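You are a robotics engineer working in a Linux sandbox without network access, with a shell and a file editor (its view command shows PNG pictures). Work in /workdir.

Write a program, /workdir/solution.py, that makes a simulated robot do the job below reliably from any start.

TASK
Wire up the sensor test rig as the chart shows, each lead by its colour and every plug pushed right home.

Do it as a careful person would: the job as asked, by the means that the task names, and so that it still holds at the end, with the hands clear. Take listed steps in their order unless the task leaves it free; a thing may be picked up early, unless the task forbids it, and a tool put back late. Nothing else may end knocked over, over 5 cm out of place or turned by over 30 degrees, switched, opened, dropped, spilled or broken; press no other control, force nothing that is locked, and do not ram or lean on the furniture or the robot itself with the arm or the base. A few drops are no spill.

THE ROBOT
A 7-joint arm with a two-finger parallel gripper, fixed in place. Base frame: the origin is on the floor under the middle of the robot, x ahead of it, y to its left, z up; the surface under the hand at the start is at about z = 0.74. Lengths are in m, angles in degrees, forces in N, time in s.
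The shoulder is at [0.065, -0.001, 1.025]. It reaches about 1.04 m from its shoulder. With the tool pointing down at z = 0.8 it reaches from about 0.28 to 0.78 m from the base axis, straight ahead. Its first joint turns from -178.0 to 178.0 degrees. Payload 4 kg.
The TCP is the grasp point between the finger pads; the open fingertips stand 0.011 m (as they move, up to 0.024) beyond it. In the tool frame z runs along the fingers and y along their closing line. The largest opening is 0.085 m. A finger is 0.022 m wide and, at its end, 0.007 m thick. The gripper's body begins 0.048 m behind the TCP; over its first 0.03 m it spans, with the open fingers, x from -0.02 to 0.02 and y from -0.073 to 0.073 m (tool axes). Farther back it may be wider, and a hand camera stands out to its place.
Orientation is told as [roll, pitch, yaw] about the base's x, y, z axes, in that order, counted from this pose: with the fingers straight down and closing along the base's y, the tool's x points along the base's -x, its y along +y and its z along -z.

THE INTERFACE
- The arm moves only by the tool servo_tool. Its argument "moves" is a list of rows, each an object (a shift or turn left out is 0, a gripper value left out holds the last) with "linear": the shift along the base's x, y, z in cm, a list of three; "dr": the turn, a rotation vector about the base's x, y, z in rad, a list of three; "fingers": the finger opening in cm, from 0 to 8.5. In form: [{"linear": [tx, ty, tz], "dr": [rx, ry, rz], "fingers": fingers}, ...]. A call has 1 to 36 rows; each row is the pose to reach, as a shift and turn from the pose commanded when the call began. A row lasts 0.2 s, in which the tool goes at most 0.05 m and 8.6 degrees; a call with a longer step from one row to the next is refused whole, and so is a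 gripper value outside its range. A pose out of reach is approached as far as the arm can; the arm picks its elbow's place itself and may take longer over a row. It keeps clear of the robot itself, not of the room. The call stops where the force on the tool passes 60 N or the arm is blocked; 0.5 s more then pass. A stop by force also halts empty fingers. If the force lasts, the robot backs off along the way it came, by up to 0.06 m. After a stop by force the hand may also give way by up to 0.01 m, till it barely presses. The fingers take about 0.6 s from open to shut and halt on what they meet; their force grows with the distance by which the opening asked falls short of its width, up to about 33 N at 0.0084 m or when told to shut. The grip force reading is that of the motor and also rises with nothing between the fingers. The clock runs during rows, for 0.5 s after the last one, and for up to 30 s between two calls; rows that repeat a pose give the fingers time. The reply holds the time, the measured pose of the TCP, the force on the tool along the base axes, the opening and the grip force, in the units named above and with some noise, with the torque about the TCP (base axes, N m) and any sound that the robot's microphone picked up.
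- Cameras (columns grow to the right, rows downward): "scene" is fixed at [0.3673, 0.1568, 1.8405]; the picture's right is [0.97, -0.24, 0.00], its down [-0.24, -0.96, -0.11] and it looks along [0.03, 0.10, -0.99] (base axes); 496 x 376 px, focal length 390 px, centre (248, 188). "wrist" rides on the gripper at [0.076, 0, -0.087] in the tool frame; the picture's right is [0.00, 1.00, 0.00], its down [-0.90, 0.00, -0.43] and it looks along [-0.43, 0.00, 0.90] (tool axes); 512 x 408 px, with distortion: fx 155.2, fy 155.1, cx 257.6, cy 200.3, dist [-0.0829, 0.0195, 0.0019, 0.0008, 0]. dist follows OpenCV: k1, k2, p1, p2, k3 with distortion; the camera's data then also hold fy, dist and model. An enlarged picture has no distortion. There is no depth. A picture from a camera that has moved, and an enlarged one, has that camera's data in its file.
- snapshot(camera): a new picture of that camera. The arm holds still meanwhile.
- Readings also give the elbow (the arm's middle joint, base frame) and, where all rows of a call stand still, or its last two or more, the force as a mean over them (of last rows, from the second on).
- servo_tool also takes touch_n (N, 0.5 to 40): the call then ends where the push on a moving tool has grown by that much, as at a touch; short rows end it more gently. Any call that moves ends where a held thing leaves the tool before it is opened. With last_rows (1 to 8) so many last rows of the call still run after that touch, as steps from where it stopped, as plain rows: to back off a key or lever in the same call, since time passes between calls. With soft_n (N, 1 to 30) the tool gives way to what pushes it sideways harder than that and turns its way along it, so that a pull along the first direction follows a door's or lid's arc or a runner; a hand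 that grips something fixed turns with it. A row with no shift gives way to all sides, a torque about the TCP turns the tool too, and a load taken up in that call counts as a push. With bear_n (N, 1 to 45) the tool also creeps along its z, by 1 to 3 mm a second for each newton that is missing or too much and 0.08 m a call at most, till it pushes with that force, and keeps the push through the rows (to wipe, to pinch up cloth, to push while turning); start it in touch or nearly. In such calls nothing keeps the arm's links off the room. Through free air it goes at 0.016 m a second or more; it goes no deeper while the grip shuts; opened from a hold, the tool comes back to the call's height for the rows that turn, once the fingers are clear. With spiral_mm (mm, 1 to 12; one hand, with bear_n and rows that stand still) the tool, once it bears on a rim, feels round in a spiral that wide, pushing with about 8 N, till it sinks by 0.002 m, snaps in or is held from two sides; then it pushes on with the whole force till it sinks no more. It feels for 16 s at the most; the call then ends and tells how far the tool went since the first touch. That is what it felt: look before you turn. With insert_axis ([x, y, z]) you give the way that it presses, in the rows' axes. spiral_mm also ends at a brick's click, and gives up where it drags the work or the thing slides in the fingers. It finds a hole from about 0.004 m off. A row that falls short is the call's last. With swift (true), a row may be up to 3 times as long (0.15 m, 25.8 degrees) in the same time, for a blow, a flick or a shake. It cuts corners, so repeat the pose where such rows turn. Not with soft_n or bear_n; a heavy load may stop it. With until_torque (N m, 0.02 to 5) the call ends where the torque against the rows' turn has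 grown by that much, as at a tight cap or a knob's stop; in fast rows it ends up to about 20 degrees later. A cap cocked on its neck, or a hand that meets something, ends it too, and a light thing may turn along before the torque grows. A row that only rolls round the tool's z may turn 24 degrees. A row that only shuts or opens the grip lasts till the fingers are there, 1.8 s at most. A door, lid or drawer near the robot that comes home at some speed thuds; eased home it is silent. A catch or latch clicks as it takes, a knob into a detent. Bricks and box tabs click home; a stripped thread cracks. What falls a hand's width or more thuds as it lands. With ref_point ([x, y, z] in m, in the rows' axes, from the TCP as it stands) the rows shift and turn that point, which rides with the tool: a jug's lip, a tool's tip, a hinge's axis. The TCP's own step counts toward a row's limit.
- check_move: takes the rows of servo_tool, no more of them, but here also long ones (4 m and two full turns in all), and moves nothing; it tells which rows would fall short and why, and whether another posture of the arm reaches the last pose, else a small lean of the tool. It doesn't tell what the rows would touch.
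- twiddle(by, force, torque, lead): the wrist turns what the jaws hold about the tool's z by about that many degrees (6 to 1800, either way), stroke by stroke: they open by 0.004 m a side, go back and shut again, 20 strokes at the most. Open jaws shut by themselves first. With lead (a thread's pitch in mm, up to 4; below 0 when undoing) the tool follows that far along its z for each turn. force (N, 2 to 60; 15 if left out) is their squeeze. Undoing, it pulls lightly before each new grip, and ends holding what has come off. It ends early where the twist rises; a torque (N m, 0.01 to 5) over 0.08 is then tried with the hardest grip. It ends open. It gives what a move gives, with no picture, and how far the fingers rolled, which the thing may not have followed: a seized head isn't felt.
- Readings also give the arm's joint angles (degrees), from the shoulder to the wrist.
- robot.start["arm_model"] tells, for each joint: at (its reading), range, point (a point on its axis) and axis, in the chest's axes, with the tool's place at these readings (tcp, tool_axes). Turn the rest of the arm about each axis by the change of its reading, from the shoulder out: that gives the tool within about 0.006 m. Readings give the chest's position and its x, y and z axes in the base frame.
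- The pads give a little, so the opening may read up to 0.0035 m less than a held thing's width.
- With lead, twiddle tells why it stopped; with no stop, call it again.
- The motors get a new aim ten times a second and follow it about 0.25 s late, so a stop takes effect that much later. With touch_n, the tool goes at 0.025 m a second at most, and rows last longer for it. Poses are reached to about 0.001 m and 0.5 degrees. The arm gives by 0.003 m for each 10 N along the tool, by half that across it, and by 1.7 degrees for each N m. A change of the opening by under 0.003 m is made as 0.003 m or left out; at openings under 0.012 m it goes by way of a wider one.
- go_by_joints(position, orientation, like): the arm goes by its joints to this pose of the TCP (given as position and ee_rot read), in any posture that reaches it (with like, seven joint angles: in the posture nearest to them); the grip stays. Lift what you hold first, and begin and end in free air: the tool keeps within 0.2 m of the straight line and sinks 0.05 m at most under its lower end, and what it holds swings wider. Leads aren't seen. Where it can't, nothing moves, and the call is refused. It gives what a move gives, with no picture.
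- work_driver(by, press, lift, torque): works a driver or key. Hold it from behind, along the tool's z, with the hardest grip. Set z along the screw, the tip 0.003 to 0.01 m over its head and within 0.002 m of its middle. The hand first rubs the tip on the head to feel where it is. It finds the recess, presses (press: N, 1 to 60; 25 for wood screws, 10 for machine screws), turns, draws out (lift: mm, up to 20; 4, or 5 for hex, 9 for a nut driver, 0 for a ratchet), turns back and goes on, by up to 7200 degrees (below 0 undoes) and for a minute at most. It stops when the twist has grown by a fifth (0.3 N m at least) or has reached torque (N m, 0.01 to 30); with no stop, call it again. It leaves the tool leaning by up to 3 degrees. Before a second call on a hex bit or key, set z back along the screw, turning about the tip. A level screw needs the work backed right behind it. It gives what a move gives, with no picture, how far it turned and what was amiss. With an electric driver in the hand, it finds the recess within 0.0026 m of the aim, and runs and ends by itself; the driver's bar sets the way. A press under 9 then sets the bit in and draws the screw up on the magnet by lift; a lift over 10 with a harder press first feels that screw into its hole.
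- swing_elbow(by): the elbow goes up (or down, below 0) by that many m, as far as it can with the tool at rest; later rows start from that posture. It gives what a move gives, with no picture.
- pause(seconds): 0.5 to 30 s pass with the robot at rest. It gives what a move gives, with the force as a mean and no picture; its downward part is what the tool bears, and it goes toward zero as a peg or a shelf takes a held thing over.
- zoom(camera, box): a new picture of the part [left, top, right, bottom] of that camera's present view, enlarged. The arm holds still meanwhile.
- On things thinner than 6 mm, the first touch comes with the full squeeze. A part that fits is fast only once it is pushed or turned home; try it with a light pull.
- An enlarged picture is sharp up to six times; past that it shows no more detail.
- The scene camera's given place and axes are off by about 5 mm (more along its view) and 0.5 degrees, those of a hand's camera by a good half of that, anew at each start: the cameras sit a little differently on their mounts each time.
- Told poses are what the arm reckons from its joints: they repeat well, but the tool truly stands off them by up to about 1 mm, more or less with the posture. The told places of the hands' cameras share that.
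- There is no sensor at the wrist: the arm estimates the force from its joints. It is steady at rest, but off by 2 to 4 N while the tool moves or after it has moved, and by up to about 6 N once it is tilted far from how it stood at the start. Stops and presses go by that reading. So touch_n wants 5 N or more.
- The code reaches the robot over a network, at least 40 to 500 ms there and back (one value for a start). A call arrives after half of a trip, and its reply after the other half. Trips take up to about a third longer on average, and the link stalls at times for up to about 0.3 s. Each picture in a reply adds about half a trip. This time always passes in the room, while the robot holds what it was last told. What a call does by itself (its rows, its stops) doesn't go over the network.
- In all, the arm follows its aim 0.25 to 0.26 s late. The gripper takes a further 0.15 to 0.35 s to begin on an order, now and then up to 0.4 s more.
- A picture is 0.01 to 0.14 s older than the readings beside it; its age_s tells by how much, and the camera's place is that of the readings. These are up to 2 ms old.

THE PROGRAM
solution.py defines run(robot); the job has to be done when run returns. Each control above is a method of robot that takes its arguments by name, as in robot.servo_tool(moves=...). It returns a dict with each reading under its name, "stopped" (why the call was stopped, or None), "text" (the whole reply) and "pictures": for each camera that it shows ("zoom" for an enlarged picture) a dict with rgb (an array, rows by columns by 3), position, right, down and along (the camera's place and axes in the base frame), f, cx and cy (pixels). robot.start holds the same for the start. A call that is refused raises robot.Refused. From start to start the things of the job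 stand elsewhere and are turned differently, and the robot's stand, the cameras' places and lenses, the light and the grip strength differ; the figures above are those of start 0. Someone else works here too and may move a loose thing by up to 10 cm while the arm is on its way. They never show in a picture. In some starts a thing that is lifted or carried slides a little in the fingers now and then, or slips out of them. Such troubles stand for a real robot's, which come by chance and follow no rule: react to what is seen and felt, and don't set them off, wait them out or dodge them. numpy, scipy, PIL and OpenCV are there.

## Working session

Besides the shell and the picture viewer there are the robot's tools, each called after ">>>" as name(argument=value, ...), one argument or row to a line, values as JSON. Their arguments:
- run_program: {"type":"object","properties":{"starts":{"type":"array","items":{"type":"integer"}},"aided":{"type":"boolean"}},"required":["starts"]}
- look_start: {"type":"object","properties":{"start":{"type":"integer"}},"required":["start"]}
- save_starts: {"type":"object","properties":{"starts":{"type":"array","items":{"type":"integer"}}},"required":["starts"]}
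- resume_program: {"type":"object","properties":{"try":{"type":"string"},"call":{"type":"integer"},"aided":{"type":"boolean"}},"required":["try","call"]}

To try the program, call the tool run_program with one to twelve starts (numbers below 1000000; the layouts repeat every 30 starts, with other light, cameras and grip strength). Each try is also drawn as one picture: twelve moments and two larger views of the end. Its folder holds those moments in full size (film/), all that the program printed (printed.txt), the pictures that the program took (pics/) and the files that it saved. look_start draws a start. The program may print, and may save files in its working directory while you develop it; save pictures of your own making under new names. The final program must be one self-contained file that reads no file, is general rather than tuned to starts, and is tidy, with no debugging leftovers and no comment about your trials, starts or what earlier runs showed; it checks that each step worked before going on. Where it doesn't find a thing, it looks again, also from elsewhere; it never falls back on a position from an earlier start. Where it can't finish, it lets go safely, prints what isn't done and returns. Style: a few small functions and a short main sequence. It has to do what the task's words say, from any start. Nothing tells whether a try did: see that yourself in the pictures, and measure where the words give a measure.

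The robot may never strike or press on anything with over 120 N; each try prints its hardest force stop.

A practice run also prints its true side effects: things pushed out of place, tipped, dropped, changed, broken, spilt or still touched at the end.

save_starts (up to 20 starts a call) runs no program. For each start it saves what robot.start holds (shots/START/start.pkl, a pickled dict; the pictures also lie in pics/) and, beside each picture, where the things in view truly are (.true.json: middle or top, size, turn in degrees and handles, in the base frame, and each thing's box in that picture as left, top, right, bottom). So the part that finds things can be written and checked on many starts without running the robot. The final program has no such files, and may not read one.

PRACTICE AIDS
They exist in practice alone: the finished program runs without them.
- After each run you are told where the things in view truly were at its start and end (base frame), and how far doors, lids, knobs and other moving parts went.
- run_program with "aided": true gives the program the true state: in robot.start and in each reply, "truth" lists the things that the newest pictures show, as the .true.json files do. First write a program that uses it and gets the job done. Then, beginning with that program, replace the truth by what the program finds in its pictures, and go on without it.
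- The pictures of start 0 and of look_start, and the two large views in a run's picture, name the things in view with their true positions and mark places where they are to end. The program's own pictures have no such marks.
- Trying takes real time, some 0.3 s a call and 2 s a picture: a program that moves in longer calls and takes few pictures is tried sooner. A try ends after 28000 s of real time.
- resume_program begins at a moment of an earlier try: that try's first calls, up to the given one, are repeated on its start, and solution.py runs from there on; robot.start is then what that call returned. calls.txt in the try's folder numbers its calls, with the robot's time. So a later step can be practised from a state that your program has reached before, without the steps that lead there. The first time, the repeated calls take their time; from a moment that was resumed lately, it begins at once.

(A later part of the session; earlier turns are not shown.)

View /workdir/dev/end_133b.png

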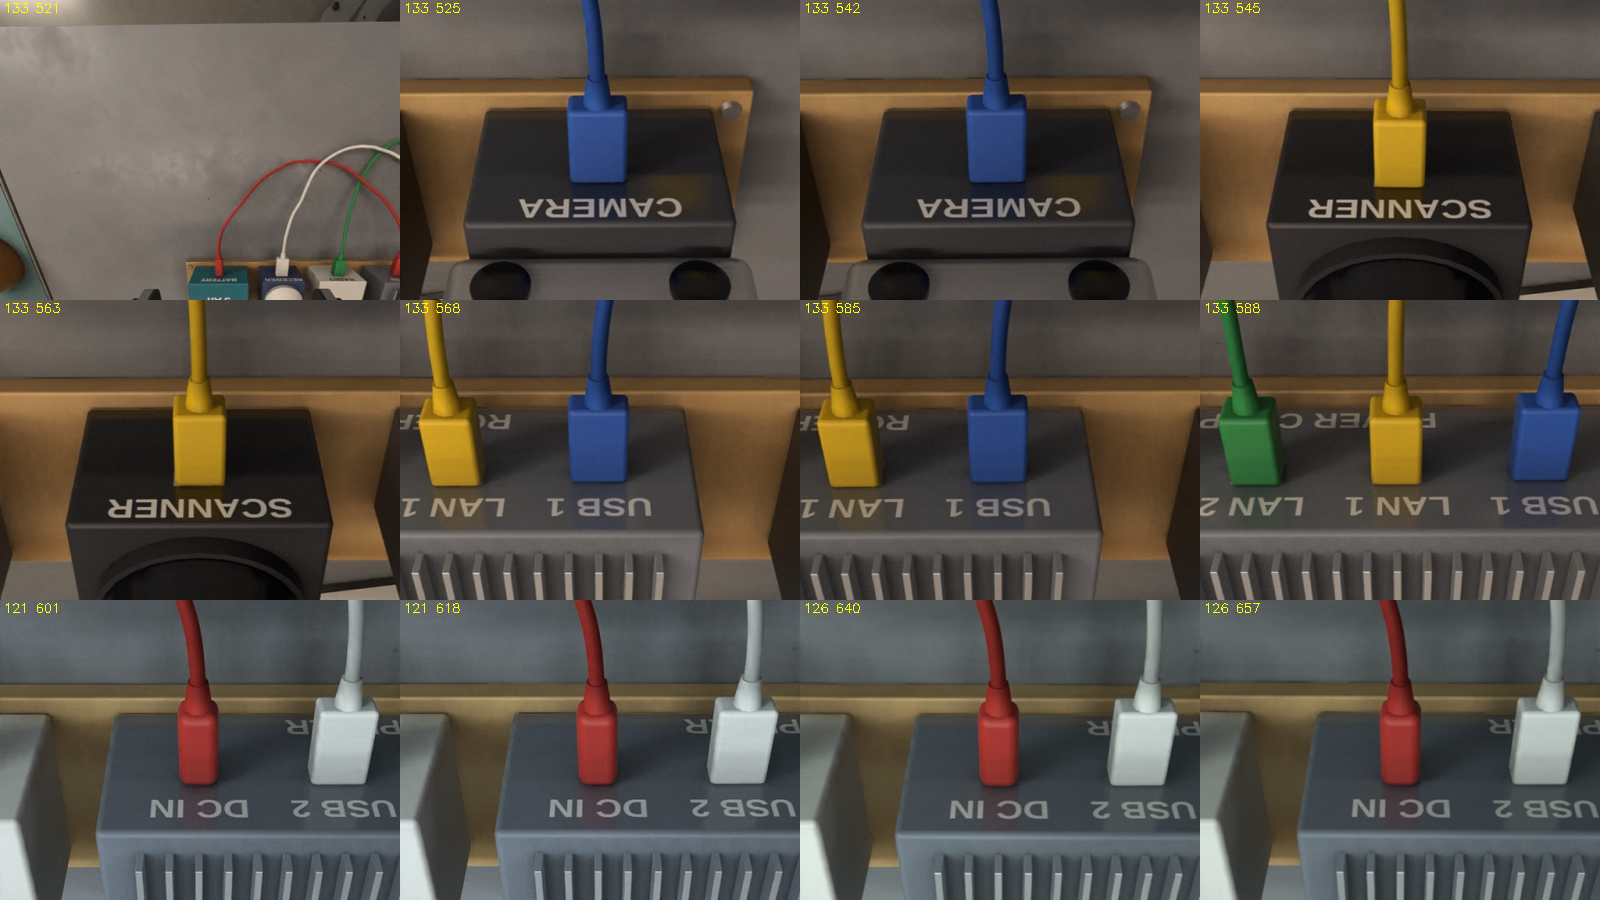

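View /workdir/dev/all_122.png

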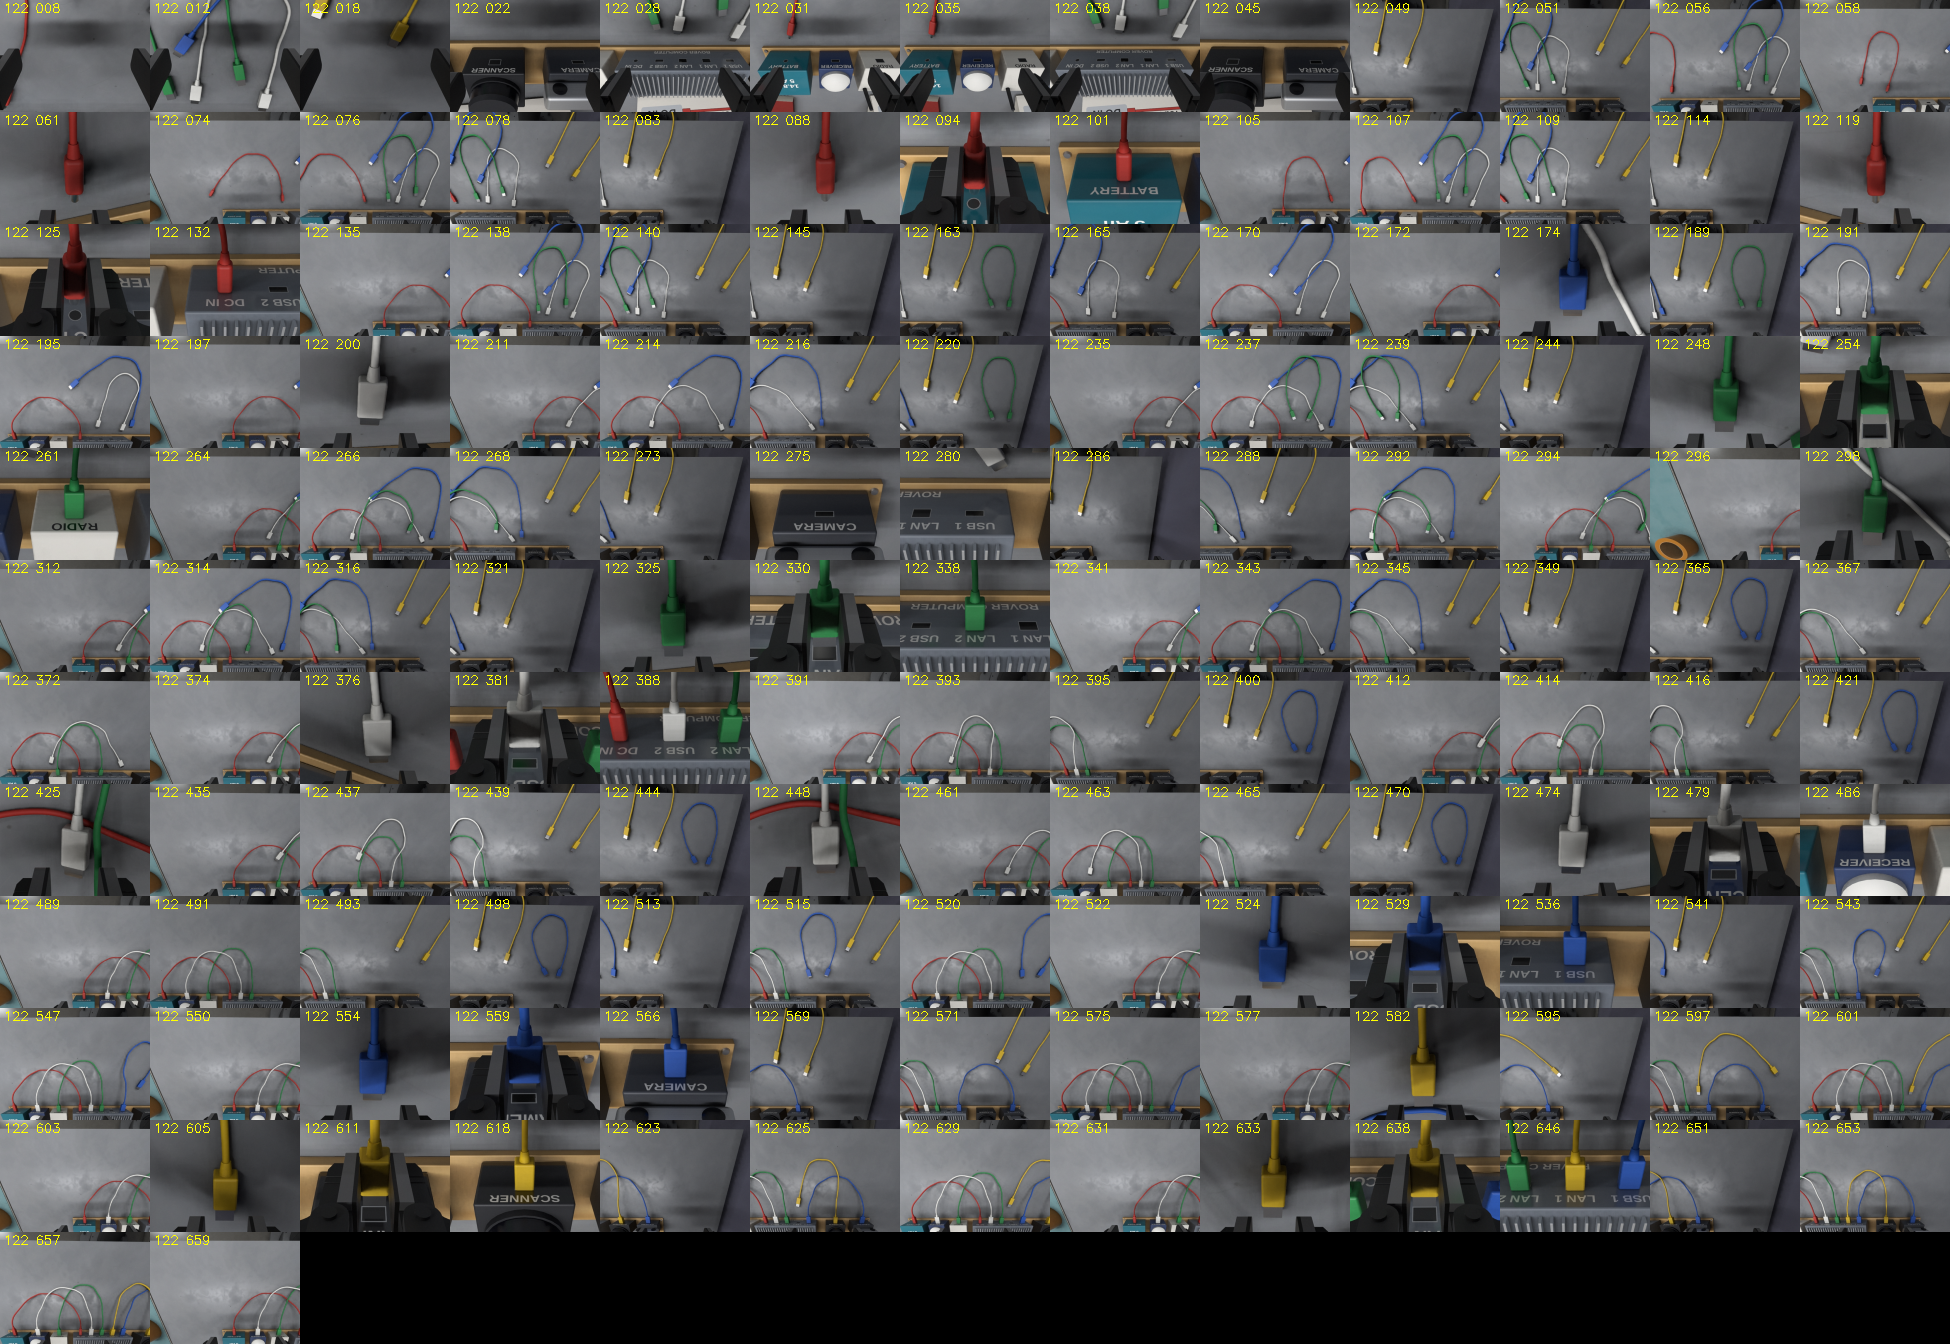

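View /workdir/dev/all_123.png

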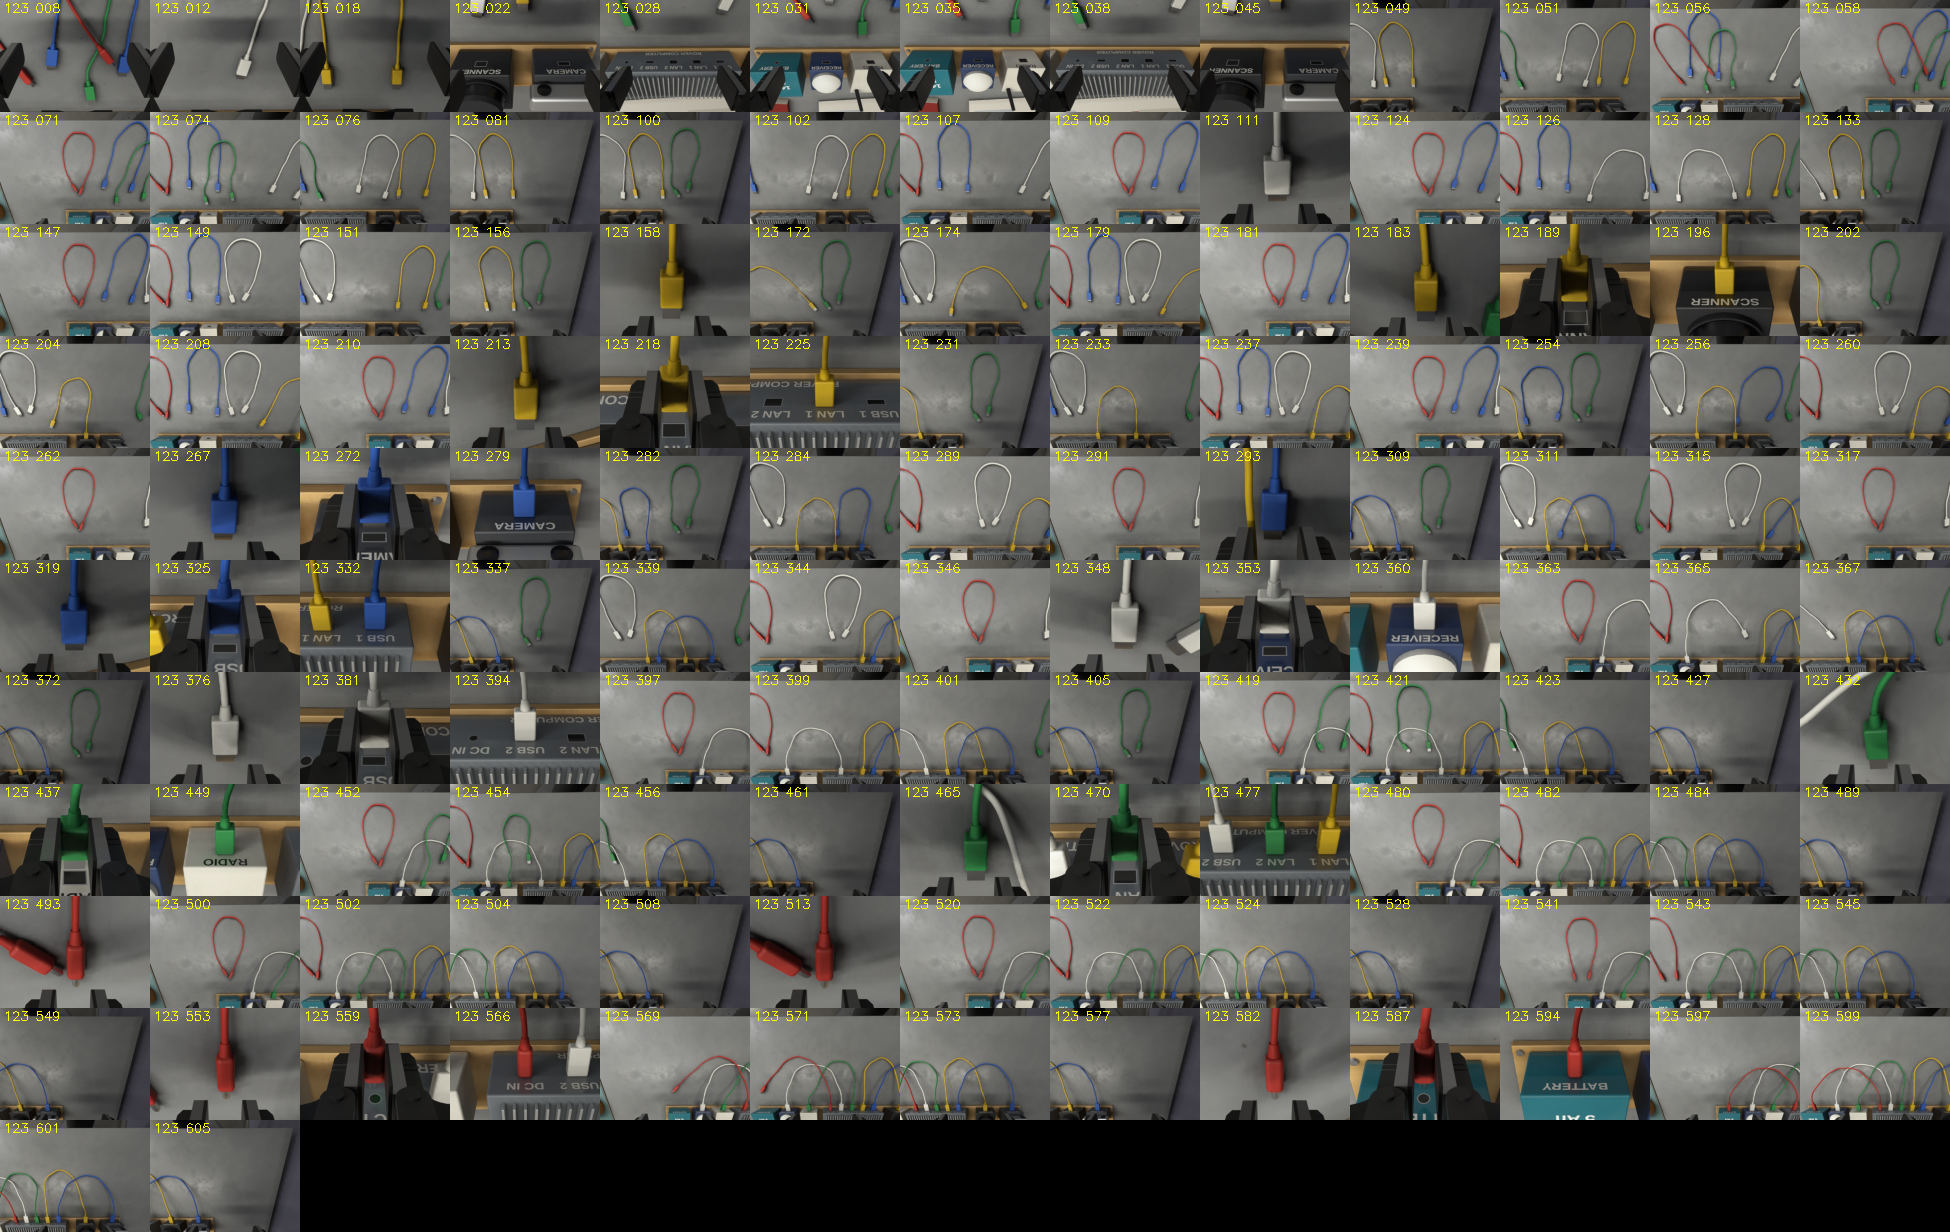

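```bash
cd /workdir; cmp solution.py runs/039_start120/solution.py && echo "same as tested"; sed -n 1,50p solution.py; echo ...; grep -n "print(\|^import\|^from\|np.load\|imread\|imwrite" solution.py; grep -n -i -E "#.*(trial|run [0-9]|earlier|practice|layout|tuned|seed)" solution.py; echo ...; tail -45 solution.py
```

```text
same as tested
"""Wire up the sensor test rig: five leads, ten plugs, each found by eye and pushed home.

Leads are taken topmost first, and one that lies where another's loop will hang is laid aside
beforehand, so that no cord gets hooked round another.
"""
from collections import Counter, namedtuple
from contextlib import suppress
from itertools import combinations, permutations, product

import cv2
import numpy as np
from scipy.optimize import least_squares
from scipy.spatial.transform import Rotation

# Rig frame: origin on the bench under socket LAN 2, x into the fronts, y to the left, z up.
# Plug frame: origin in the middle of the shoulder between body and nose, x along the nose, z up.
Kind = namedtuple("Kind", "length width height rounding nose hole")
USB = Kind(0.028, 0.016, 0.0085, 0.0013, 0.009, (0.0132, 0.0056))
LAN = Kind(0.0258, 0.0139, 0.012, 0.0013, 0.013, (0.0129, 0.0092))
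JACK = Kind(0.027, 0.011, 0.011, 0.0027, 0.010, (0.0065, 0.0065))
KIND = {"blue": USB, "yellow": LAN, "green": LAN, "white": USB, "red": JACK}
TINTS = {"blue": (-0.5, 0.63), "yellow": (0.21, -1.28), "green": (-0.85, -0.55), "red": (1.09, -0.12)}

# The chart: each lead's two sockets, the left one first.
CHART = {"blue": ("CAMERA", "USB 1"), "yellow": ("SCANNER", "LAN 1"), "green": ("LAN 2", "RADIO"),
         "white": ("USB 2", "RECEIVER"), "red": ("DC IN", "BATTERY")}
COLOUR_AT = {name: colour for colour, names in CHART.items() for name in names}
SOCKET_Y = {"CAMERA": 0.28, "SCANNER": 0.18, "USB 1": 0.08, "LAN 1": 0.04, "LAN 2": 0.0,
            "USB 2": -0.04, "DC IN": -0.08, "RADIO": -0.16, "RECEIVER": -0.238, "BATTERY": -0.325}
SOCKET_Z = 0.042
GROUPS = (["CAMERA", "SCANNER"], ["USB 1", "LAN 1", "LAN 2", "USB 2", "DC IN"], ["RADIO", "RECEIVER", "BATTERY"])
BOARD_Y = (-0.365, 0.32)
BENCH_Z = 0.74
EDGE_X = -0.29  # just short of the bench's front edge
WALL_Y = 0.57  # just short of the wall at the bench's left end
REST = np.array([-0.14, 0, 0.21])  # free air before the rig, where the arm changes its posture
SLOTS = np.arange(-0.44, 0.47, 0.02)  # where along the bench a lead may be laid

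FINGERS_DOWN = np.diag([-1.0, 1.0, -1.0])
AHEAD, UP = np.array([1.0, 0.0, 0.0]), np.array([0.0, 0.0, 1.0])
TIP = 0.024  # the nearly shut fingertips beyond the TCP
PAD = 0.011  # half a finger's width
HOME = 0.002  # a plug seen to stand out less than this has snapped in
CORD = 0.004  # a cord's thickness
SLACK = 0.006  # how much wider than a plug the fingers open
PATIENCE = 6000  # seconds after which no new move is begun
HOVER = 0.04 * UP  # from a grip to where the hand waits above it


class Trouble(Exception):
...
6:from collections import Counter, namedtuple
7:from contextlib import suppress
8:from itertools import combinations, permutations, product
10:import cv2
11:import numpy as np
12:from scipy.optimize import least_squares
13:from scipy.spatial.transform import Rotation
1152:        print("Interrupted:", trouble)
1161:        print("Not done: the rig can't be found, so nothing is plugged in.")
1163:        print("All ten plugs are home.")
1165:        print("Not done:", ", ".join(name for name in SOCKET_Y if name not in seated) or "the last check")
...
def wire_up(arm, seated):
    """Move leads and plugs until all are home, or until that has been tried long enough."""
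    slots = [y for y in SLOTS if arm.reaches(hand_pose((-0.075, y, 0.285)))]
    tally, current = Tally(Counter(), Counter(), Counter()), None
    while arm.state["time_s"] < PATIENCE:
        bench, loose = find_loose(arm, seated)
        loose = {colour: loose[colour] for colour in in_turn(loose, current) if tally.turns[colour] < 18}
        if not loose:
            return
        colour, ends, aside, way = next_step(arm, bench, loose, seated, slots, tally)
        current = colour if aside is None else None
        tally.turns[colour] += 1
        try:
            if way:
                tally.lifts[colour] += 1
                haul(arm, way)
            else:
                move_a_plug(arm, bench, ends, seated, aside, tally.misses[colour])
            tally.misses[colour] = 0
        except Trouble:
            tally.misses[colour] += 1
            let_go(arm)


def attempt(arm, seated):
    """Wire up what is left, then press and check every plug once more. Returns whether all are home."""
    try:
        wire_up(arm, seated)
        inspect(arm, seated, SOCKET_Y, press=True)  # a cord that is moved may ease another's plug out
        return len(seated) == len(SOCKET_Y)
    except (Trouble, arm.robot.Refused) as trouble:
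        print("Interrupted:", trouble)
        return False
    finally:
        let_go(arm)


def run(robot):
    arm, seated = Arm(robot), set()
    if not find_rig(arm):
        print("Not done: the rig can't be found, so nothing is plugged in.")
    elif any(attempt(arm, seated) for _ in range(3)):
        print("All ten plugs are home.")
    else:
        print("Not done:", ", ".join(name for name in SOCKET_Y if name not in seated) or "the last check")
```

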